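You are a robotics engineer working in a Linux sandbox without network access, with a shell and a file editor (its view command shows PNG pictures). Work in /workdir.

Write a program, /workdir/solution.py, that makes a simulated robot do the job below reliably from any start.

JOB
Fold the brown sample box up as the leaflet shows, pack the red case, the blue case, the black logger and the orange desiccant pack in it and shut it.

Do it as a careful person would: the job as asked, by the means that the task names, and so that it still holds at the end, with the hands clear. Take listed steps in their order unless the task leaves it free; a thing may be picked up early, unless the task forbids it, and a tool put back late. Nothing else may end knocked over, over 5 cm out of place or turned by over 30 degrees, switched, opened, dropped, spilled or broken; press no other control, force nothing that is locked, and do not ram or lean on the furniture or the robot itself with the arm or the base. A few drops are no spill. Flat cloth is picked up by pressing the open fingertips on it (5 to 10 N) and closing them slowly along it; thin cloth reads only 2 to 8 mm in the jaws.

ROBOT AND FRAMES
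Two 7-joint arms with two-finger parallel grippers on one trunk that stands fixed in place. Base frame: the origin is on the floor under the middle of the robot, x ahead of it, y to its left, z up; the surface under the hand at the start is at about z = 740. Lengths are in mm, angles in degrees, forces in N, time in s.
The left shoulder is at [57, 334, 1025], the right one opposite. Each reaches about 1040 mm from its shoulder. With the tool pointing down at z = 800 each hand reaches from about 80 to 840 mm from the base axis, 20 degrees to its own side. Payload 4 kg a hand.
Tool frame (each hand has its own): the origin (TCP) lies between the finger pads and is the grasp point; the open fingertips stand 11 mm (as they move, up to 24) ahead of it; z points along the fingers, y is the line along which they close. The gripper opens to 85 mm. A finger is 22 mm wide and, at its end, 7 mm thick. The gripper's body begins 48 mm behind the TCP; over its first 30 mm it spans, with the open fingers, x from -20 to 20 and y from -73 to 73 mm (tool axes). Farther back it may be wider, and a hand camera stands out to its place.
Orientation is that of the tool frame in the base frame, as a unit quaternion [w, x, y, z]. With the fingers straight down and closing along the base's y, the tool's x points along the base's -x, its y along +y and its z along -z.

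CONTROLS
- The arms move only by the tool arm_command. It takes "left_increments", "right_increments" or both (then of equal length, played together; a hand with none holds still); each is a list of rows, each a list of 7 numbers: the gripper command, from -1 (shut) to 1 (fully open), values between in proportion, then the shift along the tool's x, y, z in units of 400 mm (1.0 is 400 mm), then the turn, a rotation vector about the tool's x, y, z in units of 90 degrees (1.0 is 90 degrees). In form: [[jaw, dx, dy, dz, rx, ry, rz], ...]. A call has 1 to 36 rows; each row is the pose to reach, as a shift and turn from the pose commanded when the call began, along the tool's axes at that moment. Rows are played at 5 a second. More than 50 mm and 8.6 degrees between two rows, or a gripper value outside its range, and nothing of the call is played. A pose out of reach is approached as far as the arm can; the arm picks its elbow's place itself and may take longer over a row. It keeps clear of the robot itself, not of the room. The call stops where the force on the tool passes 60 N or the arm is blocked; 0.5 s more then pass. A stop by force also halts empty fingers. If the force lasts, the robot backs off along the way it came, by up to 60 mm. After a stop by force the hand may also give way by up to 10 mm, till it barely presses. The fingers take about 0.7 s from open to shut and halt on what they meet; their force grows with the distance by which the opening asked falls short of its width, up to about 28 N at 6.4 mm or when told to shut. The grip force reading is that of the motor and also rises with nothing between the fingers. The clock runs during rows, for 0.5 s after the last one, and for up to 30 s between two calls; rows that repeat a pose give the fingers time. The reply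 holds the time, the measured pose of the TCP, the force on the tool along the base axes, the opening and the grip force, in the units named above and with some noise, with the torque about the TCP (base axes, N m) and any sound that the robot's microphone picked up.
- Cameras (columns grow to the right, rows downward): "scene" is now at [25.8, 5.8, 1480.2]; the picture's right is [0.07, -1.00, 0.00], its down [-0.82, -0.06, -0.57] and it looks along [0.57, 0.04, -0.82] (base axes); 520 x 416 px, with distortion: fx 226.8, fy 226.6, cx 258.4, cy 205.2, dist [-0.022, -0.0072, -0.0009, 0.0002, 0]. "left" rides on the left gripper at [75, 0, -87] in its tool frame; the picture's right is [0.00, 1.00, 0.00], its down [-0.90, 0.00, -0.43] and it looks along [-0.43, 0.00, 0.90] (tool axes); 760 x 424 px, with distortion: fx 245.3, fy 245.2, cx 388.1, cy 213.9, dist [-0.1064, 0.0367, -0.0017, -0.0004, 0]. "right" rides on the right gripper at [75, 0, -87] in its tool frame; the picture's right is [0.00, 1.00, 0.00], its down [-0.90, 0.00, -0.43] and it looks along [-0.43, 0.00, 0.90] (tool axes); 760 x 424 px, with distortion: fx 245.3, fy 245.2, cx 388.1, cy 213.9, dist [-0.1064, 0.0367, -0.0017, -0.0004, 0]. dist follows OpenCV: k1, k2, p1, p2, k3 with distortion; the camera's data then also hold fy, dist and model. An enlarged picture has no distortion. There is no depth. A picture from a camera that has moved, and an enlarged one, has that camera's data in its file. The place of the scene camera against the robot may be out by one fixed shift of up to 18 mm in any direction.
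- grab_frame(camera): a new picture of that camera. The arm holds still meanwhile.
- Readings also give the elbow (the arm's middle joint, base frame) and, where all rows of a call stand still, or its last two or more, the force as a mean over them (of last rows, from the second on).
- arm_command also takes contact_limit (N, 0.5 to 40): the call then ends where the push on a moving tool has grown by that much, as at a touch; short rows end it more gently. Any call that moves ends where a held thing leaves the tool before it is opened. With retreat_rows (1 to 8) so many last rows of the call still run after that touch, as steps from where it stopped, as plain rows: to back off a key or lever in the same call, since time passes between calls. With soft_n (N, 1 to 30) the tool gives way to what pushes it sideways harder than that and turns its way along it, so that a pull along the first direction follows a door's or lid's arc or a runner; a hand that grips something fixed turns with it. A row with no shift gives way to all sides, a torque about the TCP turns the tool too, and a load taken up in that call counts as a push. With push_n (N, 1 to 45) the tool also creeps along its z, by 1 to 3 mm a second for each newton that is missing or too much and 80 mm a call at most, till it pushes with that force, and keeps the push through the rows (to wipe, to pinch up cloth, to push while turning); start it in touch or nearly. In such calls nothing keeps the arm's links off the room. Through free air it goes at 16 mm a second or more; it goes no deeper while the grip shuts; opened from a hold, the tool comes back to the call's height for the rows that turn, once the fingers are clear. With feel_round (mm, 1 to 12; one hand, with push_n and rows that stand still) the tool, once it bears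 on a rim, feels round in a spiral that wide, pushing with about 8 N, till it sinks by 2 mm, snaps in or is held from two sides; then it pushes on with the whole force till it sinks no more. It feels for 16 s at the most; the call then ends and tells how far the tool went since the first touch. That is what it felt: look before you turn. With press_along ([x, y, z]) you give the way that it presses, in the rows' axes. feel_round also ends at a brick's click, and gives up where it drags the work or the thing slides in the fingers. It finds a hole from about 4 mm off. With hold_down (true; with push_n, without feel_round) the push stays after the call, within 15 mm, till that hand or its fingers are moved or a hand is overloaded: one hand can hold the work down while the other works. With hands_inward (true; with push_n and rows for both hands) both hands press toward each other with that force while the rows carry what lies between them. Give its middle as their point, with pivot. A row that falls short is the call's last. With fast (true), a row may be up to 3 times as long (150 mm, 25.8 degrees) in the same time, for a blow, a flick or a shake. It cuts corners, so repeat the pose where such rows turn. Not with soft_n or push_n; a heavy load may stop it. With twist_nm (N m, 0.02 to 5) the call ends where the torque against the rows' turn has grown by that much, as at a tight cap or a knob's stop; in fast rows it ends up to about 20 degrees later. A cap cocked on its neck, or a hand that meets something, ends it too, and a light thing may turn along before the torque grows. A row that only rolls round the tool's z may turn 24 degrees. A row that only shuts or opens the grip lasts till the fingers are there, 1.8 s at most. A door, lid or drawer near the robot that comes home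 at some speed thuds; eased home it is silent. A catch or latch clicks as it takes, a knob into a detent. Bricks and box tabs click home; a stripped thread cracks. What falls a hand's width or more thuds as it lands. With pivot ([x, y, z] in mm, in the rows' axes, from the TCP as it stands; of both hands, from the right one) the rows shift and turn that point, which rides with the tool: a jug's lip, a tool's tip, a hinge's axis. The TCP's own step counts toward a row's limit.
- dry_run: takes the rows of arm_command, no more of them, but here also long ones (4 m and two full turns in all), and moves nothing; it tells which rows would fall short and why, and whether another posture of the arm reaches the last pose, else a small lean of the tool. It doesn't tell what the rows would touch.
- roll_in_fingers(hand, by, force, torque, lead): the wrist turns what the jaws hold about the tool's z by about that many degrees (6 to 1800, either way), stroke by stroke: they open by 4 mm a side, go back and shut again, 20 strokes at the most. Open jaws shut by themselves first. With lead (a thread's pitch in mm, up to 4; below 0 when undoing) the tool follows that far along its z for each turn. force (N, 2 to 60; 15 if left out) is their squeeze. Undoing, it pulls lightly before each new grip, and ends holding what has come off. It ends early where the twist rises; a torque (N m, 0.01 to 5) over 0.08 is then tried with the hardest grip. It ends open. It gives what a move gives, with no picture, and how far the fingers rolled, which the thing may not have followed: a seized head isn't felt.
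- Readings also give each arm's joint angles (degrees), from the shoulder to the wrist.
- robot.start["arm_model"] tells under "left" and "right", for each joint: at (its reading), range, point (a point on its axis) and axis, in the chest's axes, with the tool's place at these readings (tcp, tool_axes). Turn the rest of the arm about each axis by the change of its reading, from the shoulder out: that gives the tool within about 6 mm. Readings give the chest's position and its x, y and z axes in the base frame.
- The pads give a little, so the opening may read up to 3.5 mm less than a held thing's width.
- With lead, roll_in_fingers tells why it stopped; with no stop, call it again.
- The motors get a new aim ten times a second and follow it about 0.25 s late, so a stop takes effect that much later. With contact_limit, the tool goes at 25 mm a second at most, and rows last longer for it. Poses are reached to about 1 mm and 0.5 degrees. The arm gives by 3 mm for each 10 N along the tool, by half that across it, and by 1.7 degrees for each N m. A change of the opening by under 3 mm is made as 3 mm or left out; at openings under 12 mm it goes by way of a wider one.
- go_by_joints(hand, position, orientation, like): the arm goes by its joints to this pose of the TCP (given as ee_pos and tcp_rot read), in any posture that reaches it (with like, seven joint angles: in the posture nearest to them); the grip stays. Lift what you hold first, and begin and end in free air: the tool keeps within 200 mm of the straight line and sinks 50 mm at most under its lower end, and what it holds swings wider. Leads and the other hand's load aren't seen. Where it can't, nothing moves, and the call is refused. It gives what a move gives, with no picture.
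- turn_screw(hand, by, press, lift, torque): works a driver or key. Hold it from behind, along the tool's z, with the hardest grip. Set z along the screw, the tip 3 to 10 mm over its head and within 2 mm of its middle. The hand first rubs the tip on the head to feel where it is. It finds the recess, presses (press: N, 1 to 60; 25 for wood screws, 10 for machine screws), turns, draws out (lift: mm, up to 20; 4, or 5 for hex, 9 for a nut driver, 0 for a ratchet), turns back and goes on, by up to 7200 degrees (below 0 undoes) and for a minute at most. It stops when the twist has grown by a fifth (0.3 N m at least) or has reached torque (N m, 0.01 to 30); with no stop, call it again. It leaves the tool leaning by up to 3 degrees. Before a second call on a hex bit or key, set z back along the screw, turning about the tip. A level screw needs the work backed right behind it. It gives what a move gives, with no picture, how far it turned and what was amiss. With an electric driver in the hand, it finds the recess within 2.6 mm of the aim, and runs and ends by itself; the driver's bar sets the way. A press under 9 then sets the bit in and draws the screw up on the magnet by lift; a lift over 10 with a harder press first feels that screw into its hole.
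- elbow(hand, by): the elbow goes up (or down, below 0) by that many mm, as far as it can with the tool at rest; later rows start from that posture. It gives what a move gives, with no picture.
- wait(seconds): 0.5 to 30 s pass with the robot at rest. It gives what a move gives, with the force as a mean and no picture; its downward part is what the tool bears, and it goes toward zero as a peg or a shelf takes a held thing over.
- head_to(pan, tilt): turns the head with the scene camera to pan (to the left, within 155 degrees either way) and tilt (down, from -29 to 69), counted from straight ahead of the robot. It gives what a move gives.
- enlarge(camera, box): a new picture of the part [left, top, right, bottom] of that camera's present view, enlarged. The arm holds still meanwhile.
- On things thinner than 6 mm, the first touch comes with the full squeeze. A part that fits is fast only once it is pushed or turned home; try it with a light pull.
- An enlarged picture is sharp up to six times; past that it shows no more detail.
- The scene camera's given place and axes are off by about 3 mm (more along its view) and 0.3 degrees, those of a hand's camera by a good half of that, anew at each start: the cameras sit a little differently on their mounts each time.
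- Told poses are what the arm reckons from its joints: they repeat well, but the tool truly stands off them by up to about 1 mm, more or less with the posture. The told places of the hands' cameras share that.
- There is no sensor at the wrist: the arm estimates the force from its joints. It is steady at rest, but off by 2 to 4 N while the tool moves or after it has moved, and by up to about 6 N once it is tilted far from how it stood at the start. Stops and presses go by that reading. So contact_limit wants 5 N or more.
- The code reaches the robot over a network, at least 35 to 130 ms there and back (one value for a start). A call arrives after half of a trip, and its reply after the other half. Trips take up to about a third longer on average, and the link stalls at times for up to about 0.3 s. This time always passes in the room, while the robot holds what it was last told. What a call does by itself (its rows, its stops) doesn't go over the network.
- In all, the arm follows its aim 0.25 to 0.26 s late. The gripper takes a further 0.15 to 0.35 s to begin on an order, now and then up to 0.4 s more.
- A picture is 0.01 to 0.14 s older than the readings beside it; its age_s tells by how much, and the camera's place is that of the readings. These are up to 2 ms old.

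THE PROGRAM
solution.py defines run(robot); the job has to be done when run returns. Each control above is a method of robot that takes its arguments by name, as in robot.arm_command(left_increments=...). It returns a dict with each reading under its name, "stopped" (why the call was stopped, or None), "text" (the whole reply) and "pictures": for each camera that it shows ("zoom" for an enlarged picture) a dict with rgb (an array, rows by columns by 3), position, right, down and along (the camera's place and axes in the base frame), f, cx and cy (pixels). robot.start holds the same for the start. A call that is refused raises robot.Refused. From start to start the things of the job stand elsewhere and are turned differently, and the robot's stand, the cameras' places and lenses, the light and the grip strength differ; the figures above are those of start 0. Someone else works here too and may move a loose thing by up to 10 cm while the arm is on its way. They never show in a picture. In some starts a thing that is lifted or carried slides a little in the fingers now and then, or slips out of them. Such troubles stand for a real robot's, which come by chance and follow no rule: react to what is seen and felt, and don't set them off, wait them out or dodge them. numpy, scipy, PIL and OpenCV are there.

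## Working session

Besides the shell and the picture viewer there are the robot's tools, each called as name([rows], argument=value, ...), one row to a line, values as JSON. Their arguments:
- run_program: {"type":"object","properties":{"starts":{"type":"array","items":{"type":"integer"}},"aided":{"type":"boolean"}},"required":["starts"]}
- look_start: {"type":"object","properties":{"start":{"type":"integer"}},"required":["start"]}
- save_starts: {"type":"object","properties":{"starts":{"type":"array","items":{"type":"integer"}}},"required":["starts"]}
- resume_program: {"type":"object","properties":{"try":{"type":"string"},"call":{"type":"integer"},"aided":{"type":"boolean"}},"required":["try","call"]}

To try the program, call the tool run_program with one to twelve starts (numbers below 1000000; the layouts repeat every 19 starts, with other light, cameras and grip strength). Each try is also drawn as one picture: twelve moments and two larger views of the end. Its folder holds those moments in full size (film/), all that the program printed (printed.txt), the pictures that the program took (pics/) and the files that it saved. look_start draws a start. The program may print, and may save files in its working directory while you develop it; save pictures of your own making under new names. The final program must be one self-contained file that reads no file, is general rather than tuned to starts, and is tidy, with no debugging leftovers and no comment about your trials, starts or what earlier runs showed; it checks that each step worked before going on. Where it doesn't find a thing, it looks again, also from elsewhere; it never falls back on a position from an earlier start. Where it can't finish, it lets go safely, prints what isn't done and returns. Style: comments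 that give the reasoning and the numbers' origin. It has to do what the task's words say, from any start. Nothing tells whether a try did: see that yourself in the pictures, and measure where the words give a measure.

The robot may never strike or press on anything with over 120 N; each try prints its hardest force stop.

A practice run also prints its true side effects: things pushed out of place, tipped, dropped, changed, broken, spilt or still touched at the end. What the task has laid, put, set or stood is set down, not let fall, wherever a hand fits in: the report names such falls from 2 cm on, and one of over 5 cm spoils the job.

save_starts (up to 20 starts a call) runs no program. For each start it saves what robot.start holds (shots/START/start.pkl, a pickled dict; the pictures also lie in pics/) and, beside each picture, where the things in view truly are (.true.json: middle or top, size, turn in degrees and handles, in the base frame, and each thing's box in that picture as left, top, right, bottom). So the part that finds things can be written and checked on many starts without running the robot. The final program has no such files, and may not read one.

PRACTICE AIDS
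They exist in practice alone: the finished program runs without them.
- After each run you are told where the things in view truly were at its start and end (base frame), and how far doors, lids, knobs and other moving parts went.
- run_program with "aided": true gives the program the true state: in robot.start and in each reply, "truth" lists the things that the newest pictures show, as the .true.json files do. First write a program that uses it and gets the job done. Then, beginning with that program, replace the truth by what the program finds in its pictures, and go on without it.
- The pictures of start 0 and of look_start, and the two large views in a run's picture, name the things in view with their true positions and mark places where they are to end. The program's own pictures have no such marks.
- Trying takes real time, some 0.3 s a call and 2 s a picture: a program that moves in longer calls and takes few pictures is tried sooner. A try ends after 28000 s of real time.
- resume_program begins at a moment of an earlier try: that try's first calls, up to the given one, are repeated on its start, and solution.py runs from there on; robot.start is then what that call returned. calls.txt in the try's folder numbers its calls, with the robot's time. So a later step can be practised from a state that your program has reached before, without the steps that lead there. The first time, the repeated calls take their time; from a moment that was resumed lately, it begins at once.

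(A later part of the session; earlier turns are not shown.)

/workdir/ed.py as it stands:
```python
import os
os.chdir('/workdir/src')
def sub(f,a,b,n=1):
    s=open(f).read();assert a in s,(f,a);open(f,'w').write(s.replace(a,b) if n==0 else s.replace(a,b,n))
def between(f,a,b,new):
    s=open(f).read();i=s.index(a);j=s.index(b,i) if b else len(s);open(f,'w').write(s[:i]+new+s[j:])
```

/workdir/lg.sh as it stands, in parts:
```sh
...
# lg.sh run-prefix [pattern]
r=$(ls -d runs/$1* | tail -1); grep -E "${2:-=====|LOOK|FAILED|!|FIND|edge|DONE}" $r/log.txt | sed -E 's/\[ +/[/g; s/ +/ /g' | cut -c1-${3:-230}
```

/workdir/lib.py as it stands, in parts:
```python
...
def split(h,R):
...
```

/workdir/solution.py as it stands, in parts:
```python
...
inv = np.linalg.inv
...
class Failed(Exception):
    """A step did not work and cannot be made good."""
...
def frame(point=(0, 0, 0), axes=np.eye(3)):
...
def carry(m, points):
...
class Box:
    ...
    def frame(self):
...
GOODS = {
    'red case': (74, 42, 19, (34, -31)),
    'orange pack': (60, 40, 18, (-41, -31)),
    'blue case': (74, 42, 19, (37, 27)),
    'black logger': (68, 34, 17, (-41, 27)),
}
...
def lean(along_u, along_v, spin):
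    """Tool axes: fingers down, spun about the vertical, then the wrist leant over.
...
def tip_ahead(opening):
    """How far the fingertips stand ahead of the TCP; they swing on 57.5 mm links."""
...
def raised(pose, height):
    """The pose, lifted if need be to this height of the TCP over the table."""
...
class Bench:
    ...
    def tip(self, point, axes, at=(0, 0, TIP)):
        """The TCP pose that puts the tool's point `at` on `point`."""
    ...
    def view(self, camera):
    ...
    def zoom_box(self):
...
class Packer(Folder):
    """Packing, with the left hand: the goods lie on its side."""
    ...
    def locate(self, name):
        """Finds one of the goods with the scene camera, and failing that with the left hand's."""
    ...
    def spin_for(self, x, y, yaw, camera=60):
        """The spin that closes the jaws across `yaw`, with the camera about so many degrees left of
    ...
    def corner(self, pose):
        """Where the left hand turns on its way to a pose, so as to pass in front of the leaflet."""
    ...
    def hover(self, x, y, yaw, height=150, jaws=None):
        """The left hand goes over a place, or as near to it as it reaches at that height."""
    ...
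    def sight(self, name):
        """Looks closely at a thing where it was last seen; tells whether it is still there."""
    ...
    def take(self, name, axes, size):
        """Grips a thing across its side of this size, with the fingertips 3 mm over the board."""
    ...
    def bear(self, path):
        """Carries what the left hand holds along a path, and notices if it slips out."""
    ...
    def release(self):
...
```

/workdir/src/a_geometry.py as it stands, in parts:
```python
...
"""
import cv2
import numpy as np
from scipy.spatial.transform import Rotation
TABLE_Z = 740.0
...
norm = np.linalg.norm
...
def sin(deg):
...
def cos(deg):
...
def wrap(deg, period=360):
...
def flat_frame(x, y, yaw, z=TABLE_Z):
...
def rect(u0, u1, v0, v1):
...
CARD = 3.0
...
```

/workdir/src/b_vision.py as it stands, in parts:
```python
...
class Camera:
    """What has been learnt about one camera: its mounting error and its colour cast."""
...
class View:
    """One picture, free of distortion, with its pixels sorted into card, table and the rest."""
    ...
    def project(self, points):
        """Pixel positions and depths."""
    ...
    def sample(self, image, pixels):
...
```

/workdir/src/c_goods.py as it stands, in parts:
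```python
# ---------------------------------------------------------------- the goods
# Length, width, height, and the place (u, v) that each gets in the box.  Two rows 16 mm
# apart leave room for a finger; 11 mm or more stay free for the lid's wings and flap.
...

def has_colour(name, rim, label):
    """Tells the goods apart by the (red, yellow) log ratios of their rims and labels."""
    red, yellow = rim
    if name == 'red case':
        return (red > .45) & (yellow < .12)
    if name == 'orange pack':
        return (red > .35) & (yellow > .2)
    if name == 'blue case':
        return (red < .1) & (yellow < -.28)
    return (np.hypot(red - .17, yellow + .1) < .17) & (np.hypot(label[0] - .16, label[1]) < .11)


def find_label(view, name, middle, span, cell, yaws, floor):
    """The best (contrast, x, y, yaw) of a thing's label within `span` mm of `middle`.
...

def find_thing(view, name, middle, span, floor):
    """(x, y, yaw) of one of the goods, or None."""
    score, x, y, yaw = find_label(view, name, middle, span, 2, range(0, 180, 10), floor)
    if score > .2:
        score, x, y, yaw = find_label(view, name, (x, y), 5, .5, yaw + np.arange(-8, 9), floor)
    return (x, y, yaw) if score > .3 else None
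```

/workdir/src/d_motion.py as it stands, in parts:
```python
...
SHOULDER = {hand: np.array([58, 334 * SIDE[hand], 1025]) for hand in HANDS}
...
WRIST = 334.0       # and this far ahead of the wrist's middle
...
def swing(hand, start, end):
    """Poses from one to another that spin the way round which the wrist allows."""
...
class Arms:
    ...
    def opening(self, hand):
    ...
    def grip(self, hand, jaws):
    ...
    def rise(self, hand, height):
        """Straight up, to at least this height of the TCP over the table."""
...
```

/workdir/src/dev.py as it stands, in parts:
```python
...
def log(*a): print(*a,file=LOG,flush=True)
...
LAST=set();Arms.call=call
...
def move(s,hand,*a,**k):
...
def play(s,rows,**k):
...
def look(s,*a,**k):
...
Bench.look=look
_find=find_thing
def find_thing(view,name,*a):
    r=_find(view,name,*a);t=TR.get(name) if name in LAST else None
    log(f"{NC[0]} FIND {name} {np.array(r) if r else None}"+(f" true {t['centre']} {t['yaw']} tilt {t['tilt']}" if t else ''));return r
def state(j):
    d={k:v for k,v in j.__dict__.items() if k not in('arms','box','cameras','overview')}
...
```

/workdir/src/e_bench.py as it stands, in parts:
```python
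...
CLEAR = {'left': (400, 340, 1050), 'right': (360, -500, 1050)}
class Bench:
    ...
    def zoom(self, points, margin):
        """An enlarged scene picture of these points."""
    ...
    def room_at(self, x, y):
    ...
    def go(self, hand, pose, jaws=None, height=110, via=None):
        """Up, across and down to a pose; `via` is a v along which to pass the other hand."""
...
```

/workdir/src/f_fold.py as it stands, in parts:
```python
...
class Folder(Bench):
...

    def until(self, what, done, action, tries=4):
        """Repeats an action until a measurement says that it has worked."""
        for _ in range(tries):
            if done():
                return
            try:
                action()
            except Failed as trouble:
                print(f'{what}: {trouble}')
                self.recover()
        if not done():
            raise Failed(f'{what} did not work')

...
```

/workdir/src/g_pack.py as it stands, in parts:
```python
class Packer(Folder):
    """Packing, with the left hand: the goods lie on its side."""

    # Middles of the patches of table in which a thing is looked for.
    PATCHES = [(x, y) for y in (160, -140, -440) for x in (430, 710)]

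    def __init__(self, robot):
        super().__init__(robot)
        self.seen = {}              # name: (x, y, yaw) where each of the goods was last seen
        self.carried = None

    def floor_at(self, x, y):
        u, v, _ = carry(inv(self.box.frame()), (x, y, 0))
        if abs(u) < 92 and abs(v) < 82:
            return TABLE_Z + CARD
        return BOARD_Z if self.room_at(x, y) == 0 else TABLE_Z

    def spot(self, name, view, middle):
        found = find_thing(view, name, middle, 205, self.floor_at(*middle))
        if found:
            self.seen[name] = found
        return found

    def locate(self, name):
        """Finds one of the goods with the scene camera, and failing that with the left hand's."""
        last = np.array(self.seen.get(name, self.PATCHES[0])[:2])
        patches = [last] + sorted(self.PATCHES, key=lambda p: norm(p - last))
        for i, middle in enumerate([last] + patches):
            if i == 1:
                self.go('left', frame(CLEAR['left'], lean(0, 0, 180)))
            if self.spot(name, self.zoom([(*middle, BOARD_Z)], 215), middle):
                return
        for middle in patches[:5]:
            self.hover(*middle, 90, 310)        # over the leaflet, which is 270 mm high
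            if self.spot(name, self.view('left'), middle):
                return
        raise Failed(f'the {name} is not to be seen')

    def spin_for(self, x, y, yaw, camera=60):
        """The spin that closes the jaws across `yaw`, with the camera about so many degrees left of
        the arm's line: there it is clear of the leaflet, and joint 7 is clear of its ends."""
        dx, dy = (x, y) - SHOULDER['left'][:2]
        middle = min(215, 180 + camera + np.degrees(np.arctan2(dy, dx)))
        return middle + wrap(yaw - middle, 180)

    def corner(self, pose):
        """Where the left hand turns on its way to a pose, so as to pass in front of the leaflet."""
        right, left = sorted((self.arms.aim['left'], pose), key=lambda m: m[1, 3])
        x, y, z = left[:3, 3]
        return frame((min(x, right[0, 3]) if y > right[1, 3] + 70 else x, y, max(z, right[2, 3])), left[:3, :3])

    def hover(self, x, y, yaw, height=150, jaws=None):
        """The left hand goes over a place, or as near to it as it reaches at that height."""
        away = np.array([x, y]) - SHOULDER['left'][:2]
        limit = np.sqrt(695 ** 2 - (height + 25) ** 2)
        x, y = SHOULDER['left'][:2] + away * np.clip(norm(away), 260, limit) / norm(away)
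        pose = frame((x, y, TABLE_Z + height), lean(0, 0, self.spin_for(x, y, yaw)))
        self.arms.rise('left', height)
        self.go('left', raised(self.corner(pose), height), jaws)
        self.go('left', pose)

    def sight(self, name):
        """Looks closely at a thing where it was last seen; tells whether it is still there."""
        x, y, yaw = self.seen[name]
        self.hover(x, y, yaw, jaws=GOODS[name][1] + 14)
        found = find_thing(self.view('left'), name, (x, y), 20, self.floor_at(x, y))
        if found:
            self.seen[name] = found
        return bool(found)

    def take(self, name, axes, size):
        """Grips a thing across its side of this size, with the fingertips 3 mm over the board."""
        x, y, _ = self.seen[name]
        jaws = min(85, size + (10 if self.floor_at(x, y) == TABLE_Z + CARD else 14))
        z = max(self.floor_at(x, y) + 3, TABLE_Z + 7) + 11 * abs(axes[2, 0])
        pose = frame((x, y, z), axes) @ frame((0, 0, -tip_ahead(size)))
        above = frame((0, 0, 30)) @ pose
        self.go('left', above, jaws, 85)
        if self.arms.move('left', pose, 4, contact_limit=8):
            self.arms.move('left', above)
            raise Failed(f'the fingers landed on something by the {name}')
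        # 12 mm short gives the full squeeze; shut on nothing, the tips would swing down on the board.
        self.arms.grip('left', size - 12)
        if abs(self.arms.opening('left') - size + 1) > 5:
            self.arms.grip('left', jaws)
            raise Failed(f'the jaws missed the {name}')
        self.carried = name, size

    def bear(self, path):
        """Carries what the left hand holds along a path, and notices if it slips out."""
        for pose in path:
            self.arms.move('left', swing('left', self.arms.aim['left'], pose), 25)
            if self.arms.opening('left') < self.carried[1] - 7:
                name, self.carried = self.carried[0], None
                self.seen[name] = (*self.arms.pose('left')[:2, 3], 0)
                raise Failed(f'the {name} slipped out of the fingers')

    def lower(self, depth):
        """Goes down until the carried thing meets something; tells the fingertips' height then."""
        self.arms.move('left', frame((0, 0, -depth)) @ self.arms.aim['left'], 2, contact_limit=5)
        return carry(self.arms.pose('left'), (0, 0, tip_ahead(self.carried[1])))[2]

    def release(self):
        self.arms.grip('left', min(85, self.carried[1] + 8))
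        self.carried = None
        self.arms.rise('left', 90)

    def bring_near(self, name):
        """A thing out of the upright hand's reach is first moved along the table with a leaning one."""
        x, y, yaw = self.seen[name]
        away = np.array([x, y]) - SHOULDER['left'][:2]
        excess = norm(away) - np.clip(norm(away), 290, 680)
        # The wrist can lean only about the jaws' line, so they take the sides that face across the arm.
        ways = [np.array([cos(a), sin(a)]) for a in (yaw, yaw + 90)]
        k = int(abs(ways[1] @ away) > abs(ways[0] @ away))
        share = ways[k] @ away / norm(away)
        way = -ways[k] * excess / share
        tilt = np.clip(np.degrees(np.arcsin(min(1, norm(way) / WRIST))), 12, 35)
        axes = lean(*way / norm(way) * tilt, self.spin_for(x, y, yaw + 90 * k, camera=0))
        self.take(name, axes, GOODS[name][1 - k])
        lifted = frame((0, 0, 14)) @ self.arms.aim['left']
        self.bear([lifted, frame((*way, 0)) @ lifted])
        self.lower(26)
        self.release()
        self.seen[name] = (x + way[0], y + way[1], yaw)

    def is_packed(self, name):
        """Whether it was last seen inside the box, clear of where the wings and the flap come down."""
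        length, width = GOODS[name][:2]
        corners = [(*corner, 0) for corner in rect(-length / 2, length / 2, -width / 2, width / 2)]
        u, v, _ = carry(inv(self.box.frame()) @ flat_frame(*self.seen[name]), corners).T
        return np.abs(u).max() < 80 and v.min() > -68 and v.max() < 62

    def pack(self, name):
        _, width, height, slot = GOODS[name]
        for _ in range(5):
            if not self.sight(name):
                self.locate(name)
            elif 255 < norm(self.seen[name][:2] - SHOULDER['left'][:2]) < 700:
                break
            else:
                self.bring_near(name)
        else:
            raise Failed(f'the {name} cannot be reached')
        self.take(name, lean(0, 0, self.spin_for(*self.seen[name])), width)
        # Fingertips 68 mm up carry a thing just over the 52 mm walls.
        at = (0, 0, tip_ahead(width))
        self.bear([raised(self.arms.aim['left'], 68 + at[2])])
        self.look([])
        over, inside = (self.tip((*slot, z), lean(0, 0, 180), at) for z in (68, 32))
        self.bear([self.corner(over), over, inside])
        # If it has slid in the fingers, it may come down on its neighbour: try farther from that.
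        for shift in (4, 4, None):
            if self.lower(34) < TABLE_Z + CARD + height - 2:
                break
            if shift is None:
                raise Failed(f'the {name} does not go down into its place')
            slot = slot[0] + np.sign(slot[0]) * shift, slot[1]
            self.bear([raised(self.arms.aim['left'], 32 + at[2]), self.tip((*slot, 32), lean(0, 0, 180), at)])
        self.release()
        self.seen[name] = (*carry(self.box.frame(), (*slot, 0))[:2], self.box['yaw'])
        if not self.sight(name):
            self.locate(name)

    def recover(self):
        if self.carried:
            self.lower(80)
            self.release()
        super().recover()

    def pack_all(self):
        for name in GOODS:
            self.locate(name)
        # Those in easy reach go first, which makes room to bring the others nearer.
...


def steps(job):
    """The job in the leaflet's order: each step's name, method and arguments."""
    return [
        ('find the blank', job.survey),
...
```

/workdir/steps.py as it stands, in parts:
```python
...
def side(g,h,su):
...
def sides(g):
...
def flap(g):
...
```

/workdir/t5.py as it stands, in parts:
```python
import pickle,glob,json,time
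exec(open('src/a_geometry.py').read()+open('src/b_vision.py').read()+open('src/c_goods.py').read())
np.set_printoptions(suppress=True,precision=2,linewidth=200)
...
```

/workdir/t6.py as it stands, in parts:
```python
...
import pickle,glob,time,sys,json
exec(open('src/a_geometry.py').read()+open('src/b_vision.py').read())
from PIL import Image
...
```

```bash
cd /workdir && for s in 101 112; do echo "--- $s"; sed -n '/===== 17/,$p' runs/046_start$s/log.txt | sed -E 's/\[ +/[/g; s/ +/ /g; s/\|.*//; s/e\[[^]]*\] F\[[^]]*\]//' | cut -c1-130 | grep -E "bear|MOVED|take:.*w[0-9]+ *$" | grep -B3 -A2 -E "MOVED|w(30|28|22) *$" | head -50; done; grep MOVED runs/046_*/log.txt | grep -E "leaflet|board" | cut -c1-150
```

```text
--- 101
80 bear:1356<pack:1415 L[-35. 286. 66.8]  w40 
81 bear:1356<pack:1415 L[-39.4 -31.1 67. ]  w40 
82 bear:1356<pack:1415 L[-40.4 -30.6 30.3]  w40 
 MOVED 93 black logger [544.0, 54.0, 754.0] 84.0 -> [490.0, 60.0, 754.0] 84.0 0
93 go:740<take:1342 L[158.1 273.7 39.8]  w48 
96 take:1343<pack:1409 L[158.2 272.9 8.1]  w48 
97 take:1347<pack:1409 L[158.3 272.9 8. ]  w22 
98 take:1349<pack:1409 L[158.2 272.9 8. ]  w48 
 MOVED 99 black logger [490.0, 60.0, 754.0] 84.0 -> [485.0, 60.0, 754.0] 83.0 0
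116 go:740<take:1342 L[97.2 280.5 38.2]  w48 
117 take:1343<pack:1409 L[98. 280.8 7.4]  w48 
--
137 take:1343<pack:1409 L[229.7 261.6 7. ]  w56 
138 take:1347<pack:1409 L[229.8 261.5 7.2]  w42 
139 bear:1356<pack:1412 L[229.5 262. 66.8]  w42 
142 bear:1356<pack:1415 L[41.4 266.3 66.9]  w30 
162 go:740<take:1342 L[172. 265.1 37.6]  w56 
163 take:1343<pack:1409 L[171. 265. 7.2]  w56 
--
183 take:1343<pack:1409 L[299.7 251.4 6.9]  w56 
184 take:1347<pack:1409 L[300.3 251.3 7.6]  w42 
185 bear:1356<pack:1412 L[300. 251.7 65.4]  w42 
188 bear:1356<pack:1415 L[39.5 257.2 65.9]  w30 
206 go:740<take:1342 L[162.8 252.2 37.6]  w56 
207 take:1343<pack:1409 L[162.8 252.8 7.2]  w56 
--
211 bear:1356<pack:1415 L[40.4 255.8 66.8]  w42 
212 bear:1356<pack:1415 L[33.7 -30.6 65.7]  w42 
213 bear:1356<pack:1415 L[34.2 -30.9 30.1]  w42 
 MOVED 215 blue case [428.0, -194.0, 752.0] 1.0 -> [428.0, -192.0, 752.0] 0.0 0
--- 112
50 take:1347<pack:1409 L[84.1 414. 6. ]  w40 
51 bear:1356<pack:1412 L[84.4 414. 66.6]  w40 
53 bear:1356<pack:1415 L[-37.3 413.8 66.6]  w40 
55 bear:1356<pack:1415 L[-41.2 -30.8 66.3]  w28 
67 go:740<take:1342 L[14.2 408.3 38. ]  w49 
68 take:1343<pack:1409 L[13.9 408.2 8.1]  w49 
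 MOVED 69 black logger [414.0, 203.0, 754.0] -81.0 -> [416.0, 204.0, 754.0] -81.0 0
69 take:1347<pack:1409 L[15.1 408.4 8.3]  w34 
70 bear:1356<pack:1412 L[14.4 408.3 67.8]  w34 
--
108 bear:1356<pack:1415 L[-130. 391.9 66.3]  w42 
109 bear:1356<pack:1415 L[33.7 -31.5 65.8]  w42 
110 bear:1356<pack:1415 L[33.8 -31. 29.4]  w42 
 MOVED 112 blue case [442.0, -178.0, 752.0] -180.0 -> [442.0, -176.0, 752.0] 180.0 0
```

```bash
cd /workdir && grep -E "^ +!" runs/046_start101/log.txt runs/046_start112/log.txt | grep -v "changed by as much" | cut -c1-330; grep -E "FIND" runs/046_start101/log.txt | sed -E 's/\[ +/[/g; s/ +/ /g' | tail -22; grep -E "^(13[89]|14[0-3]|18[4-9]) " runs/046_start101/calls.txt | cut -c1-200;  grep -E "^(5[1-6]) " runs/046_start112/calls.txt | cut -c1-200
```

```text
runs/046_start101/log.txt:   ! 141 ['stopped in row 5 (left hand): the held thing left the tool; the commanded pose is now the measured one']
runs/046_start101/log.txt:   ! 187 ['stopped in row 8 (left hand): the held thing left the tool; the commanded pose is now the measured one']
runs/046_start112/log.txt:   ! 54 ['stopped in row 11 (left hand): the held thing left the tool; the commanded pose is now the measured one']
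68 FIND blue case None true [616.0, 44.0, 755.0] 78.0 tilt 0
69 FIND blue case [615.6 45.1 79. ] true [616.0, 44.0, 755.0] 78.0 tilt 0
70 FIND black logger [543.9 54.7 85. ] true [544.0, 54.0, 754.0] 84.0 tilt 0
74 FIND orange pack [472.8 63.1 81. ] true [473.0, 63.0, 755.0] 80.0 tilt 0
89 FIND orange pack [351.9 -253.7 1. ] true [353.0, -254.0, 752.0] 1.0 tilt 0
92 FIND black logger [544.4 54.1 84. ] true [544.0, 54.0, 754.0] 84.0 tilt 0
110 FIND black logger None true [484.0, 60.0, 754.0] 84.0 tilt 0
111 FIND black logger [483.6 60.8 84. ] true [484.0, 60.0, 754.0] 84.0 tilt 0
115 FIND black logger [483.6 60.3 83. ] true [484.0, 60.0, 754.0] 84.0 tilt 0
131 FIND black logger [350.7 -196.7 1. ] true [351.0, -197.0, 751.0] 2.0 tilt 0
135 FIND blue case [615.5 44.6 78. ] true [616.0, 44.0, 755.0] 78.0 tilt 0
153 FIND blue case None true [558.0, 46.0, 755.0] 78.0 tilt 0
154 FIND blue case None true [558.0, 46.0, 755.0] 78.0 tilt 0
157 FIND blue case [562.2 47.4 78. ] true [558.0, 46.0, 755.0] 78.0 tilt 0
161 FIND blue case [557.9 46.1 79. ] true [558.0, 46.0, 755.0] 78.0 tilt 0
176 FIND blue case [427.3 -193.6 1. ] true [428.0, -194.0, 752.0] 1.0 tilt 0
179 FIND red case [687.1 34.9 86. ] true [687.0, 35.0, 755.0] 85.0 tilt 0
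199 FIND red case None true [549.0, 34.0, 755.0] 87.0 tilt 0
200 FIND red case None true [549.0, 34.0, 755.0] 87.0 tilt 0
202 FIND red case [553.5 35. 87. ] true [549.0, 34.0, 755.0] 87.0 tilt 0
205 FIND red case [549. 33.6 87. ] true [549.0, 34.0, 755.0] 87.0 tilt 0
220 FIND red case [425.9 -252.2 1. ] true [427.0, -252.0, 752.0] 1.0 tilt 0
138 193.1 s arm_command
139 194.3 s arm_command
140 194.3 s enlarge
141 195.8 s arm_command
142 197.1 s arm_command
143 198.7 s arm_command
184 256.5 s arm_command
185 257.7 s arm_command
186 257.7 s enlarge
187 259.9 s arm_command
188 261.4 s arm_command
189 262.9 s arm_command
51 96.0 s arm_command
52 96.2 s enlarge
53 97.9 s arm_command
54 100.4 s arm_command
55 103.4 s arm_command
56 105.1 s arm_command
```

```bash
cd /workdir && python3 mk.py 99 045_start5 17 && cat >> solution.py <<'E'

def pack_all(j):
    for name in GOODS: j.locate(name)
    for name,(u,v) in zip(('red case','black logger','blue case','orange pack'),((40,86),(-45,84),(40,70),(-45,73))):
        j.sight(name);w=GOODS[name][1];at=(0,0,tip_ahead(w))
        j.take(name, lean(0, 0, j.spin_for(*j.seen[name])), w)
        j.bear([raised(j.arms.aim['left'], 68 + at[2])])
        over=j.tip((u,v,68), lean(0, 0, 180), at)
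        j.bear([j.corner(over),over]);j.release();j.hover(*over[:2,3],0);j.view('left');j.zoom_box()
        t=TR[name];print(name,carry(inv(j.box.frame()),t['centre']),t['yaw'],t['tilt'])
    raise Failed('x')
Packer.pack_all=pack_all
E
```

```text
resume 045_start5 call 415
```

resume_program(try="045_start5", call=415, aided=true)

```text
start 5: the program ran to its end; ended at 850 s after 94 calls; force stops 0; side effects: bx logger was dropped, not set down; bx red was dropped, not set down; red case was let fall 5 cm into its place; blue case was let fall 3 cm into its place; black logger was let fall 6 cm into its place; orange desiccant pack was let fall 4 cm into its place; picture: runs/047_start5/film.png
truly, at the start (base frame, mm): brown sample box middle [533.0, -80.0, 741.0], turned 157.0 degrees; red case middle [508.0, 195.0, 755.0], turned -79.0 degrees; brown sample box inside top [532.0, -81.0, 743.0], turned 157.0 degrees; blue case middle [579.0, 205.0, 755.0], turned -86.0 degrees; black logger middle [650.0, 215.0, 754.0], turned -80.0 degrees; orange desiccant pack middle [721.0, 226.0, 755.0], turned -84.0 degrees; brown sample box back wall middle [491.0, -177.0, 741.0], turned to -0.0 degrees (shut 90.0, open 0.0); brown sample box left back ear middle [598.0, -222.0, 741.0], turned to 0.0 degrees (shut 90.0, open 0.0); brown sample box left side middle [639.0, -125.0, 741.0], turned to 0.0 degrees (shut 90.0, open 0.0); brown sample box lid middle [452.0, -270.0, 741.0], turned to -0.0 degrees (shut 90.0, open 0.0); brown sample box right back ear middle [385.0, -131.0, 741.0], turned to 0.0 degrees (shut 90.0, open 0.0); brown sample box right side middle [426.0, -34.0, 741.0], turned to 0.0 degrees (shut 90.0, open 0.0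); brown sample box left lid wing middle [547.0, -314.0, 741.0], turned to 0.0 degrees (shut 90.0, open 0.0); manifold y valve middle [682.0, 479.0, 785.0], turned 90.0 degrees; brown sample box front wall middle [574.0, 17.0, 741.0], turned to -0.0 degrees (shut 90.0, open 0.0); brown sample box right lid wing middle [353.0, -231.0, 741.0], turned to 0.0 degrees (shut 90.0, open 0.0)
truly, at the end (base frame, mm): brown sample box middle [469.0, -89.0, 741.0], turned -178.0 degrees; red case middle [505.0, 77.0, 749.0], turned 179.0 degrees; brown sample box inside top [469.0, -91.0, 743.0], turned -178.0 degrees; blue case middle [511.0, -31.0, 764.0], turned -176.0 degrees; black logger middle [404.0, 57.0, 748.0], turned 176.0 degrees; orange desiccant pack middle [425.0, -32.0, 763.0], turned -178.0 degrees; brown sample box wall top middle [466.0, -10.0, 789.0], turned to 92.8 degrees (shut 90.0, open 0.0); brown sample box right front ear middle [404.0, -13.0, 766.0], turned to 89.6 degrees (shut 90.0, open 0.0); brown sample box inner wall middle [466.0, -14.0, 766.0], turned to 86.3 degrees (shut 90.0, open 0.0); brown sample box front wall middle [466.0, -7.0, 766.0], turned to 89.4 degrees (shut 90.0, open 0.0); brown sample box right side middle [377.0, -92.0, 766.0], turned to 89.6 degrees (shut 90.0, open 0.0); brown sample box lid flap middle [478.0, -342.0, 867.0], turned to 52.5 degrees (shut 90.0, open 0.0); brown sample box right back ear middle [407.0, -172.0, 766.0], turned to 84.1 degrees (shut 90.0, open 0.0); brown sample box left side middle [561.0, -86.0, 766.0], turned to 89.5 degrees (shut 90.0, open 0.0); brown sample box left back ear middle [536.0, -167.0, 766.0], turned to 85.5 degrees (shut 90.0, open 0.0); brown sample box back wall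 middle [473.0, -192.0, 753.0], turned to 29.0 degrees (shut 90.0, open 0.0)
truly, parts that move: brown sample box back wall turns from 90 (shut) to 0 (open) degrees: -0 at the start, -1.2 to 75.5 on the way, 29 at the end; brown sample box left back ear turns from 90 (shut) to 0 (open) degrees: 0 at the start, -27.9 to 145.6 on the way, 85.5 at the end; brown sample box left side turns from 90 (shut) to 0 (open) degrees: 0 at the start, 0 to 146.4 on the way, 89.5 at the end; brown sample box lid turns from 90 (shut) to 0 (open) degrees: -0 at the start, -0.2 to 19.4 on the way, 3.8 at the end; brown sample box right back ear turns from 90 (shut) to 0 (open) degrees: 0 at the start, -61.3 to 143.8 on the way, 84.1 at the end; brown sample box right side turns from 90 (shut) to 0 (open) degrees: 0 at the start, 0 to 155.5 on the way, 89.6 at the end; brown sample box left lid wing turns from 90 (shut) to 0 (open) degrees: 0 at the start, 0 to 156.1 on the way, 92.6 at the end; brown sample box front wall turns from 90 (shut) to 0 (open) degrees: -0 at the start, -0.2 to 90.5 on the way, 89.4 at the end
red case [ 42.  163.8   9. ] 179.0 180
black logger [-59.7 147.7   8. ] 176.0 180
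blue case [43.8 55.7 24. ] -176.0 90
orange pack [-42.1  58.   23. ] -178.0 90
FAILED 17 pack the goods x 509
```

```bash
cd /workdir && cat > sh3.py <<'E'
import sys,glob
from PIL import Image
d=glob.glob(f'runs/{sys.argv[1]}*')[0]+'/pics/'
fs=sorted(glob.glob(d+'*.png'))
sel=[fs[int(i)] for i in sys.argv[2:]];print([f.split('/')[-1] for f in sel])
n=len(sel);c=2 if n<=4 else 3;w=1500//c;h=int(w*.62)
W=Image.new('RGB',(1500,h*((n+c-1)//c)))
for i,k in enumerate(sel):
    im=Image.open(k);im.thumbnail((w,h));W.paste(im,(i%c*w,i//c*h))
W.save('v/a.png')
E
python3 sh3.py 047 -2 -1
```

```text
['559_left.png', '560_zoom.png']
```

View /workdir/v/a.png

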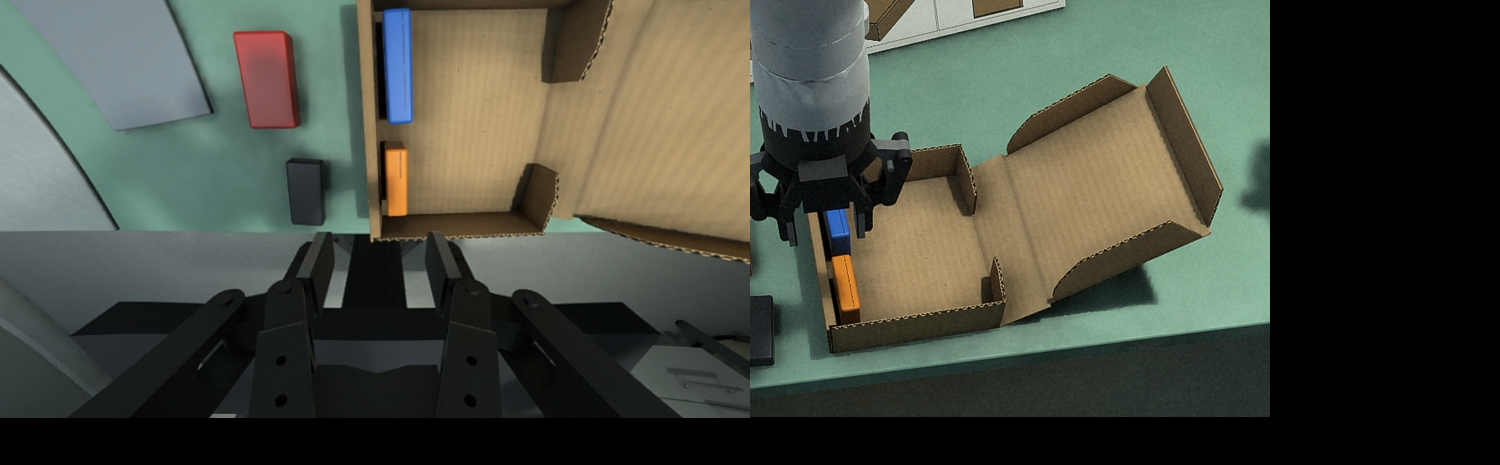

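```bash
cd /workdir && head -c 900 t7.py; cat > t11.py <<'E'
import sys,glob,json,pickle,numpy as np
from PIL import Image
exec(''.join(open(f).read() for f in sorted(glob.glob('src/[a-c]_*.py'))))
def load(f,cam):
    j=json.load(open(f[:-4]+'.json'));j['rgb']=np.array(Image.open(f).convert('RGB'));return View(j,cam)
if __name__=='__main__':
    c=Camera(1,1);v=load('runs/047_start5/pics/559_left.png',c)
    for n,(x,y) in dict(red=(268,80),red2=(290,80),blue=(403,65),blueside=(388,65),orange=(403,185),orangeside=(391,185),log=(308,195),logside=(322,222),shadow=(340,215),card=(480,150),cardsh=(480,228),gap=(384,60),table=(200,190),board=(130,60),finger=(322,270)).items():
        print(n,v.rgb[y,x].round(),round(v.red[y,x],2),round(v.yellow[y,x],2))
E
python3 t11.py
```

```text
# re-evaluates looks with expected creases: t7.py run [alt]
exec(open('t6.py').read().split('if __name__')[0])
ab=lambda k:''.join(w[0] for w in k.split()) if ' ' in k else k
for run in sys.argv[1].split(','):
  d,L,F=load(run)
  for l in L:
    if not l['expected']: continue
    ex={k.replace('_',' '):v for k,v in l['expected'].items()};V=views_of(l,F)[:3];o=f"{run} {l['call']}"
    alts=[ex]
    if len(sys.argv)>2: alts.append({k:(24 if v<5 and 'ear' not in k else 86 if v<0 else 0 if v<30 or 'ear' in k else 24) for k,v in ex.items()})
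    for e in alts:
        b=boxof(l,'before')
        for k,t in l['truth'].items():
            if k in PANELS and k not in ex and abs(b[k]-t['now'])>15: b[k]=t['now']
        ok=read_box(V,b,e);o+=f" | {'' if ok else 'NO'} "+' '.join(f"{ab(k)}({e[k]})={b[k]:.0f}/{l['truth'].get(k,{}).get('now',np.nan):.0f}" for k in e)
    print(o)
red [135.  85.  87.] 0.72 -0.1
red2 [88. 37. 31.] 1.06 0.07
blue [ 93. 137. 213.] -0.09 -0.51
blueside [ 8. 10. 17.] 0.13 -0.47
orange [230. 147.  64.] 0.71 0.7
orangeside [73. 42. 14.] 0.77 0.81
log [41. 47. 50.] 0.16 -0.14
logside [50. 56. 59.] 0.18 -0.13
shadow [101. 135. 120.] -0.0 0.03
card [190. 163. 115.] 0.43 0.25
cardsh [82. 62. 37.] 0.54 0.38
gap [5. 4. 1.] 0.43 0.2
table [ 87. 119. 110.] -0.02 -0.01
board [131. 146. 152.] 0.18 -0.12
finger [24. 25. 22.] 0.25 0.02
```

```bash
cd /workdir && cp -r src src_046 && python3 - <<'E'
from ed import *
sub('a_geometry.py','import cv2\n','from collections import namedtuple\n\nimport cv2\n')
between('c_goods.py','# Length, width, height, and','def has_colour','''# Length, width, height, and the u of the column that each gets in the box.  With the two rows,
# that leaves 16 mm for a finger between them, and 11 mm or more for the lid's wings and flap.
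GOODS = {
    'red case': (74, 42, 19, 37),
    'blue case': (74, 42, 19, 37),
    'black logger': (68, 34, 17, -41),
    'orange pack': (60, 40, 18, -41),
}
ROWS = (-31, 27)
BOARD_Z = TABLE_Z + 6
Thing = namedtuple('Thing', 'x y yaw width height')       # width and height as it lies


''')
between('c_goods.py','def find_thing',None,'''def find_thing(view, name, middle, span, floor):
    """One of the goods, if it lies label up within `span` mm of `middle`; else None."""
    score, x, y, yaw = find_label(view, name, middle, span, 2, range(0, 180, 10), floor)
    if score > .2:
        score, x, y, yaw = find_label(view, name, (x, y), 5, .5, yaw + np.arange(-8, 9), floor)
    return Thing(x, y, yaw, *GOODS[name][1:3]) if score > .3 else None


def find_fallen(view, name, middle, span, floor):
    """The same for a thing that may lie label down or on its side, by a blot of its colour.

    Its footprint is the part of the floor that the blot covers both at the floor's height and at
    the height of its top; that takes off the sides which the camera sees as well.
    """
    length, width, height, _ = GOODS[name]
    mask = has_colour(name, (view.red, view.yellow), (.16, 0))
    if name == 'orange pack':
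        mask &= view.warmth > 1.1           # card in deep shade reaches 0.95
    if name == 'black logger':
        mask &= view.rgb[..., 1] < .6 * np.median(view.rgb[view.table, 1])      # the board is grey too
    steps = np.arange(-span - 40., span + 41)
    plane = np.stack(np.meshgrid(middle[0] + steps, middle[1] + steps, [floor]), -1)[:, :, 0]
    pixels = {z: view.project(plane + (0, 0, z))[0] for z in (0, height, width)}
    least, best = 14, None
    for blot in cv2.findContours(np.uint8(mask), cv2.RETR_EXTERNAL, cv2.CHAIN_APPROX_SIMPLE)[0]:
        if cv2.contourArea(blot) < 150:
            continue
        blot = cv2.fillConvexPoly(np.zeros(view.shape, np.uint8), cv2.convexHull(blot), 1)
        for across, up in ((width, height), (height, width)):
            foot = plane[view.sample(blot, pixels[0]) * view.sample(blot, pixels[up]) > .5]
            if len(foot) > length * across / 2:
                (x, y), sides, angle = cv2.minAreaRect(np.float32(foot[:, :2]))
                miss = abs(max(sides) - length) + abs(min(sides) - across)
                if miss < least:
                    least, best = miss, Thing(x, y, angle + 90 * (sides[1] > sides[0]), across, up)
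    return best


''')
between('g_pack.py','class Packer','def steps(','''class Packer(Folder):
    """Packing, with the left hand: the goods lie on its side."""

    # Middles of the patches of table in which a thing is looked for.
    PATCHES = [(x, y) for y in (160, -140, -440) for x in (430, 710)]

    def __init__(self, robot):
        super().__init__(robot)
        self.seen = {}              # name: Thing, where each of the goods was last known to be
        self.slots = {}             # name: (u, v) of its place in the box
        self.carried = None         # (name, size between the jaws)

    def in_box_frame(self, name, points=(0, 0, 0)):
        """(u, v) of points given in a thing's own frame, whose x runs along its length."""
        return carry(inv(self.box.frame()) @ flat_frame(*self.seen[name][:3]), points)[..., :2]

    def floor_at(self, x, y):
        u, v, _ = carry(inv(self.box.frame()), (x, y, 0))
        if abs(u) < 92 and abs(v) < 82:
            return TABLE_Z + CARD
        return BOARD_Z if self.room_at(x, y) == 0 else TABLE_Z

    def locate(self, name):
        """Searches the table with the scene camera, and failing that with the left hand's."""
        last = np.array(self.seen.get(name, self.PATCHES[0])[:2])
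        patches = [last] + sorted(self.PATCHES, key=lambda p: norm(p - last))
        self.arms.rise('left', 150)
        self.go('left', frame(CLEAR['left'], lean(0, 0, 180)))
        for middle in patches:
            found = find_thing(self.zoom([(*middle, BOARD_Z)], 215), name, middle, 205, self.floor_at(*middle))
            if found:
                return found
        for middle in patches[:5]:
            self.hover(*middle, 90, 310)        # over the leaflet, which is 270 mm high
            search = self.view('left'), name, middle, 205, self.floor_at(*middle)
            found = find_thing(*search) or find_fallen(*search)
            if found:
                return found
        raise Failed(f'the {name} is not to be seen')

    def sight(self, name):
        """Finds a thing afresh, with the left hand's camera right over it."""
        for _ in range(5):
            x, y, yaw, width, _ = self.seen[name]
            self.hover(x, y, yaw, jaws=width + 14)
            view, floor = self.view('left'), self.floor_at(x, y)
            self.seen[name] = near = (find_thing(view, name, (x, y), 20, floor)
                                      or find_fallen(view, name, (x, y), 130, floor))
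            if near and np.hypot(near.x - x, near.y - y) < 25:
                return
            self.seen[name] = near or Thing(x, y, yaw, width, 0)
            self.seen[name] = near or self.locate(name)
        raise Failed(f'the {name} cannot be made out')

    def spin_for(self, x, y, yaw, camera=60):
        """The spin that closes the jaws across `yaw`, with the camera about so many degrees left of
        the arm's line: there it is clear of the leaflet, and joint 7 is clear of its ends."""
        dx, dy = (x, y) - SHOULDER['left'][:2]
        middle = min(215, 180 + camera + np.degrees(np.arctan2(dy, dx)))
        return middle + wrap(yaw - middle, 180)

    def corner(self, pose):
        """Where the left hand turns on its way to a pose, so as to pass in front of the leaflet."""
        right, left = sorted((self.arms.aim['left'], pose), key=lambda m: m[1, 3])
        x, y, z = left[:3, 3]
        return frame((min(x, right[0, 3]) if y > right[1, 3] + 70 else x, y, max(z, right[2, 3])), left[:3, :3])

    def hover(self, x, y, yaw, height=150, jaws=None):
        """The left hand goes over a place, or as near to it as it reaches at that height."""
        away = np.array([x, y]) - SHOULDER['left'][:2]
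        limit = np.sqrt(695 ** 2 - (height + 25) ** 2)
        x, y = SHOULDER['left'][:2] + away * np.clip(norm(away), 260, limit) / norm(away)
        pose = frame((x, y, TABLE_Z + height), lean(0, 0, self.spin_for(x, y, yaw)))
        self.arms.rise('left', height)
        self.go('left', raised(self.corner(pose), height), jaws)
        self.go('left', pose)

    def take(self, name, axes, size):
        """Grips a thing across its side of this size, with the fingertips 3 mm over the board."""
        x, y = self.seen[name][:2]
        jaws = min(85, size + (10 if self.floor_at(x, y) == TABLE_Z + CARD else 14))
        z = max(self.floor_at(x, y) + 3, TABLE_Z + 7) + 11 * abs(axes[2, 0])
        pose = frame((x, y, z), axes) @ frame((0, 0, -tip_ahead(size)))
        above = frame((0, 0, self.seen[name].height + 11)) @ pose
        self.go('left', above, jaws, 85)
        if self.arms.move('left', pose, 4, contact_limit=8):
            self.arms.move('left', above)
            raise Failed(f'the fingers landed on something by the {name}')
        # 12 mm short gives the full squeeze; shut on nothing, the tips would swing down on the board.
        self.arms.grip('left', size - 12)
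        if abs(self.arms.opening('left') - size + 1) > 5:
            self.arms.grip('left', jaws)
            raise Failed(f'the jaws missed the {name}')
        self.carried = name, size

    def bear(self, path):
        """Carries what the left hand holds along a path; stops at once if it slips out."""
        name, size = self.carried
        for pose in path:
            rows = self.arms.rows('left', swing('left', self.arms.aim['left'], pose), 25)
            stopped = self.arms.play({'left': rows})
            x, y = self.arms.pose('left')[:2, 3]
            self.seen[name] = self.seen[name]._replace(x=x, y=y)
            if 'left the tool' in str(stopped) or self.arms.opening('left') < size - 7:
                self.carried = None
                raise Failed(f'the {name} slipped out of the fingers')
            if stopped:
                raise Failed(f'the hand with the {name} was stopped: {stopped}')

    def lower(self, depth):
        """Goes down until the carried thing meets something; tells the fingertips' height then."""
        self.arms.move('left', frame((0, 0, -depth)) @ self.arms.aim['left'], 2, contact_limit=5)
        return carry(self.arms.pose('left'), (0, 0, tip_ahead(self.carried[1])))[2]

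    def release(self):
        self.arms.grip('left', min(85, self.carried[1] + 8))
        self.carried = None
        self.arms.rise('left', 90)

    def bring_near(self, name, excess):
        """A thing out of the upright hand's reach is first moved along the table with a leaning one."""
        x, y, yaw, width, _ = self.seen[name]
        away = np.array([x, y]) - SHOULDER['left'][:2]
        # The wrist can lean only about the jaws' line, so they take the sides that face across the arm.
        ways = [np.array([cos(a), sin(a)]) for a in (yaw, yaw + 90)]
        k = int(abs(ways[1] @ away) > abs(ways[0] @ away))
        way = -ways[k] * excess * norm(away) / (ways[k] @ away)
        tilt = np.clip(np.degrees(np.arcsin(min(1, norm(way) / WRIST))), 12, 35)
        axes = lean(*way / norm(way) * tilt, self.spin_for(x, y, yaw + 90 * k, camera=0))
        self.take(name, axes, GOODS[name][0] if k else width)
        lifted = frame((0, 0, 14)) @ self.arms.aim['left']
        self.bear([lifted, frame((*way, 0)) @ lifted])
        self.lower(26)
        self.release()

    def drag(self, name, way):
        """Slides a thing by (u, v) under one fingertip, where the walls leave the jaws no room."""
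        start = self.in_box_frame(name) + 4 * way / norm(way)
        self.go('left', self.tip((*start, 62), lean(0, 0, 270)), 0, 90)
        if self.arms.move('left', self.tip((*start, 8), lean(0, 0, 270)), 2, contact_limit=6):
            shift = self.box.frame()[:3, :2] @ way
            self.arms.move('left', frame(shift) @ self.arms.aim['left'], 3)
            self.seen[name] = self.seen[name]._replace(x=self.seen[name].x + shift[0], y=self.seen[name].y + shift[1])
        self.arms.rise('left', 90)

    def put_in(self, name):
        thing, (u, v) = self.seen[name], self.slots[name]
        self.take(name, lean(0, 0, self.spin_for(*thing[:3])), thing.width)
        # Fingertips 68 mm up carry a thing just over the 52 mm walls.
        at, axes = (0, 0, tip_ahead(thing.width)), lean(0, 0, 180)
        self.bear([raised(self.arms.aim['left'], 68 + at[2])])
        self.look([])
        self.bear([self.corner(self.tip((u, v, 68), axes, at)), self.tip((u, v, 68), axes, at)])
        # If it has slid in the fingers, it may come down on its neighbour: try farther from that.
        for shift in (0, 4, 8):
            self.bear([raised(self.arms.aim['left'], 32 + at[2]), self.tip((u + np.sign(u) * shift, v, 32), axes, at)])
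            if self.lower(34) < TABLE_Z + CARD + 15:
                return self.release()
        raise Failed(f'the {name} does not go down into its place')

    def corners(self, name):
        length, width = GOODS[name][0], self.seen[name].width
        return self.in_box_frame(name, [(*c, 0) for c in rect(-length / 2, length / 2, -width / 2, width / 2)])

    def is_inside(self, name):
        """Whether it lies in the box, clear of where the wings and the flap come down."""
        u, v = self.corners(name).T
        return np.abs(u).max() < 80 and v.min() > -68 and v.max() < 62

    def is_packed(self, name):
        """Looks whether it lies in its own place, so that it leaves room for the others."""
        self.sight(name)
        off = np.abs(self.corners(name) - self.slots[name])
        return self.is_inside(name) and (off < (GOODS[name][0] / 2 + 6, 27)).all()

    def pack(self, name):
        """The next move that brings a thing toward its place, wherever it has come to lie."""
        middle, tray = self.in_box_frame(name), np.array([92, 82])
        fingers = self.in_box_frame(name, [(0, side * (self.seen[name].width / 2 + 12), 0) for side in (-1, 1)])
        reach = norm(self.seen[name][:2] - SHOULDER['left'][:2])
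        outside = middle - middle.clip(-tray, tray)
        if not outside.any() and norm(self.slots[name] - middle) > 12:
            self.drag(name, self.slots[name] - middle)
        elif outside.any() and (np.abs(fingers) < tray + 20).all(1).any():
            self.drag(name, outside * 35 / norm(outside))
        elif outside.any() and not 255 < reach < 700:
            self.bring_near(name, reach - np.clip(reach, 290, 680))
        else:
            self.put_in(name)

    def recover(self):
        if self.carried:
            self.lower(80)
            self.release()
        super().recover()

    def pack_all(self):
        for name in GOODS:
            self.seen[name] = self.locate(name)
        # Nearest first and back row first, so that none is carried over another.  But one that is
        # too near for the arm waits until there is room to move it out.
        order = sorted(GOODS, key=lambda n: (norm(self.seen[n][:2] - SHOULDER['left'][:2]) < 265, self.seen[n].x))
        for name in order:
            column = GOODS[name][3]
            self.slots[name] = np.array([column, ROWS[any(u == column for u, _ in self.slots.values())]])
        for name in order * 2:          # the second round finds any that a later one has pushed aside
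            self.until(f'packing the {name}', lambda: self.is_packed(name), lambda: self.pack(name),
                       tries=9, will_do=lambda: self.is_inside(name))


''')
sub('g_pack.py','''            self.seen[name] = near = (find_thing(view, name, (x, y), 20, floor)
                                      or find_fallen(view, name, (x, y), 130, floor))
            if near and np.hypot(near.x - x, near.y - y) < 25:
                return
            self.seen[name] = near or Thing(x, y, yaw, width, 0)
            self.seen[name] = near or self.locate(name)
''','''            near = find_thing(view, name, (x, y), 20, floor) or find_fallen(view, name, (x, y), 130, floor)
            self.seen[name] = near or self.locate(name)
            if near and np.hypot(near.x - x, near.y - y) < 25:
                return
''')
sub('f_fold.py','''    def until(self, what, done, action, tries=4):
        """Repeats an action until a measurement says that it has worked."""''','''    def until(self, what, done, action, tries=4, will_do=None):
        """Repeats an action until a measurement says that it has worked.

        `will_do` is a milder test, for when the tries have run out.
        """''')
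sub('f_fold.py',"        if not done():\n            raise Failed(f'{what} did not work')","        if not (done() or will_do and will_do()):\n            raise Failed(f'{what} did not work')")
sub('dev.py','''_find=find_thing
def find_thing(view,name,*a):
    r=_find(view,name,*a);t=TR.get(name) if name in LAST else None
    log(f"{NC[0]} FIND {name} {np.array(r) if r else None}"+(f" true {t['centre']} {t['yaw']} tilt {t['tilt']}" if t else ''));return r
''','''def logged(f):
    def g(view,name,*a):
        r=f(view,name,*a);t=TR.get(name) if name in LAST else None
        log(f"{NC[0]} FIND {f.__name__[5:]} {name} {np.array(r) if r else None}"+(f" true {t['centre']} {t['yaw']} tilt {t['tilt']}" if t else ''));return r
    return g
find_thing,find_fallen=logged(find_thing),logged(find_fallen)
''')
E
cat > t12.py <<'E'
from t11 import *
import re,time
c=Camera(1,1);v=load('runs/047_start5/pics/559_left.png',c)
for n,p,f in(('red case',(505,77),740),('blue case',(511,-31),743),('black logger',(404,57),740),('orange pack',(425,-32),743)):
    print(n,p,np.round(find_fallen(v,n,(440,-10),130,f) or 0,1))
# label-up things of ordinary runs
for run in sorted(glob.glob('runs/046_*')):
    L=[l for l in open(run+'/log.txt') if ' FIND ' in l and 'true' in l]
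    P=sorted(glob.glob(run+'/pics/*_left.png'));c=Camera(1,1);load(P[0],c);o=run[-3:]
    T={}
    for l in L:
        m=re.search(r'FIND (\w+ \w+) .* true \[(.*?)\] (\S+)',l);T.setdefault(m[1],set()).add((*eval(m[2]),float(m[3])))
    for f in P[-8:]:
        v=load(f,c);pos=v.pose()[:3,3]
        for n,ts in T.items():
            r=find_fallen(v,n,pos[:2],130,744)
            if r:
                t=min(ts,key=lambda t:np.hypot(t[0]-r.x,t[1]-r.y));e=np.hypot(t[0]-r.x,t[1]-r.y)
                o+=f" {n[:3]}{e:.0f}/{abs(wrap(t[3]-r.yaw,180)):.0f}"+('S' if r.height>25 else '')
    print(o)
E
python3 t12.py
```

```text
red case (505, 77) [509.1  80.9 179.1  42.   19. ]
blue case (511, -31) [514.1 -27.3   3.2  19.   42. ]
black logger (404, 57) [409.2  61.2 176.6  34.   17. ]
orange pack (425, -32) [424. -28. 180.  18.  40.]
101 blu13/12S red2/0 blu3/0 ora6/1 blu2/1 red2/1 red7/3S red3/0 red3/1 ora4/1 blu4/1 bla3/1
102 red2/1 ora3/1 blu1/0 bla3/0 red1/1 blu2/0 ora2/1 bla4/0 red2/1 blu1/0 bla2/0 ora2/1 ora1/0 red1/1 ora1/0 blu1/0 bla2/0
103 red4/1 ora3/0 blu3/0 bla3/0 red5/1 blu4/1 ora2/1 bla4/0 red4/1 blu3/1 bla4/1 ora3/0 ora2/1 red3/1 ora4/0 blu3/0 bla4/1
104 ora2/1 blu1/1 bla3/1 red3/1 blu2/1 ora2/0 bla4/0 ora2/0 bla3/0 red2/1 blu1/1 bla2/1 ora2/1 bla89/48 ora2/0 red3/1 ora3/1 blu2/1 bla2/1
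105 red2/0 ora5/0 blu3/0 bla4/0 blu2/1 red3/0 bla4/15 red1/1 blu3/1 ora4/0 bla5/1 red0/1 blu2/1 bla2/1 ora3/0 red1/0 ora2/1 blu2/1 bla2/0
106 red4/1 ora1/0 blu2/1 bla3/1 blu2/1 red2/1 bla3/2 red3/0 blu3/1 ora2/1 bla3/5 red4/0 blu3/1 bla3/0 ora2/1 red3/0 ora16/29 blu3/1 bla2/0
107 blu7/1 bla2/0 red7/1 blu6/1 bla2/1 bla2/1 red6/0 blu4/1 bla131/27S blu3/1 red5/0 red3/1 blu4/0
108 red3/0 ora1/0 blu2/0 bla1/0 blu2/1 red3/8 ora1/0 bla2/0 blu2/1 bla3/1 red2/0 red4/1 blu4/1 bla5/1 ora1/0 red3/1 ora1/1 blu5/1 bla4/0
109 red2/1 ora2/1 blu2/1 bla4/0 bla2/1 blu5/5 bla2/1 red1/1 blu3/0 blu1/1 red2/0 red2/1 blu3/2
110 red1/1 ora1/0 blu2/0 bla2/0 bla1/0 red1/0 blu1/0 blu2/0 ora1/0 blu1/0 bla1/0 red1/0 red2/0 ora1/0 blu2/0
111 red3/0 blu2/0 ora2/1 bla4/1 red4/0 blu3/0 bla5/4 ora3/0 ora4/0 ora5/0 red3/0 ora2/0 blu3/0 bla4/0
112 ora1/0 blu2/1 bla2/0 ora214/39 red2/1 blu2/1 bla3/1 bla3/1 red2/0 blu2/1 blu2/0 red1/0 red3/1 blu4/1
```

```bash
cd /workdir && python3 - <<'E'
from ed import *
sub('g_pack.py','''            view, floor = self.view('left'), self.floor_at(x, y)
            near = find_thing(view, name, (x, y), 20, floor) or find_fallen(view, name, (x, y), 130, floor)
''','''            search = self.view('left'), name, (x, y), 130, self.floor_at(x, y)
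            near = find_thing(*search) or find_fallen(*search)
''')
E
cat > drop.txt <<'E'

_put=Packer.put_in
def put_in(j,name):
    if name not in DROP: return _put(j,name)
    v=DROP.pop(name);t=j.seen[name];at=(0,0,tip_ahead(t.width))
    j.take(name, lean(0, 0, j.spin_for(*t[:3])), t.width)
    j.bear([raised(j.arms.aim['left'], 68 + at[2])])
    over=j.tip((j.slots[name][0],v,68), lean(0, 0, 180+DROPSPIN), at)
    j.bear([j.corner(over),over]);j.release();raise Failed('test drop')
Packer.put_in=put_in
E
python3 mk.py 99 045_start5 17 && cat drop.txt >> solution.py && echo "DROPSPIN=8;DROP={'red case':86,'blue case':70,'black logger':104,'orange pack':52}" >> solution.py
```

```text
resume 045_start5 call 415
```

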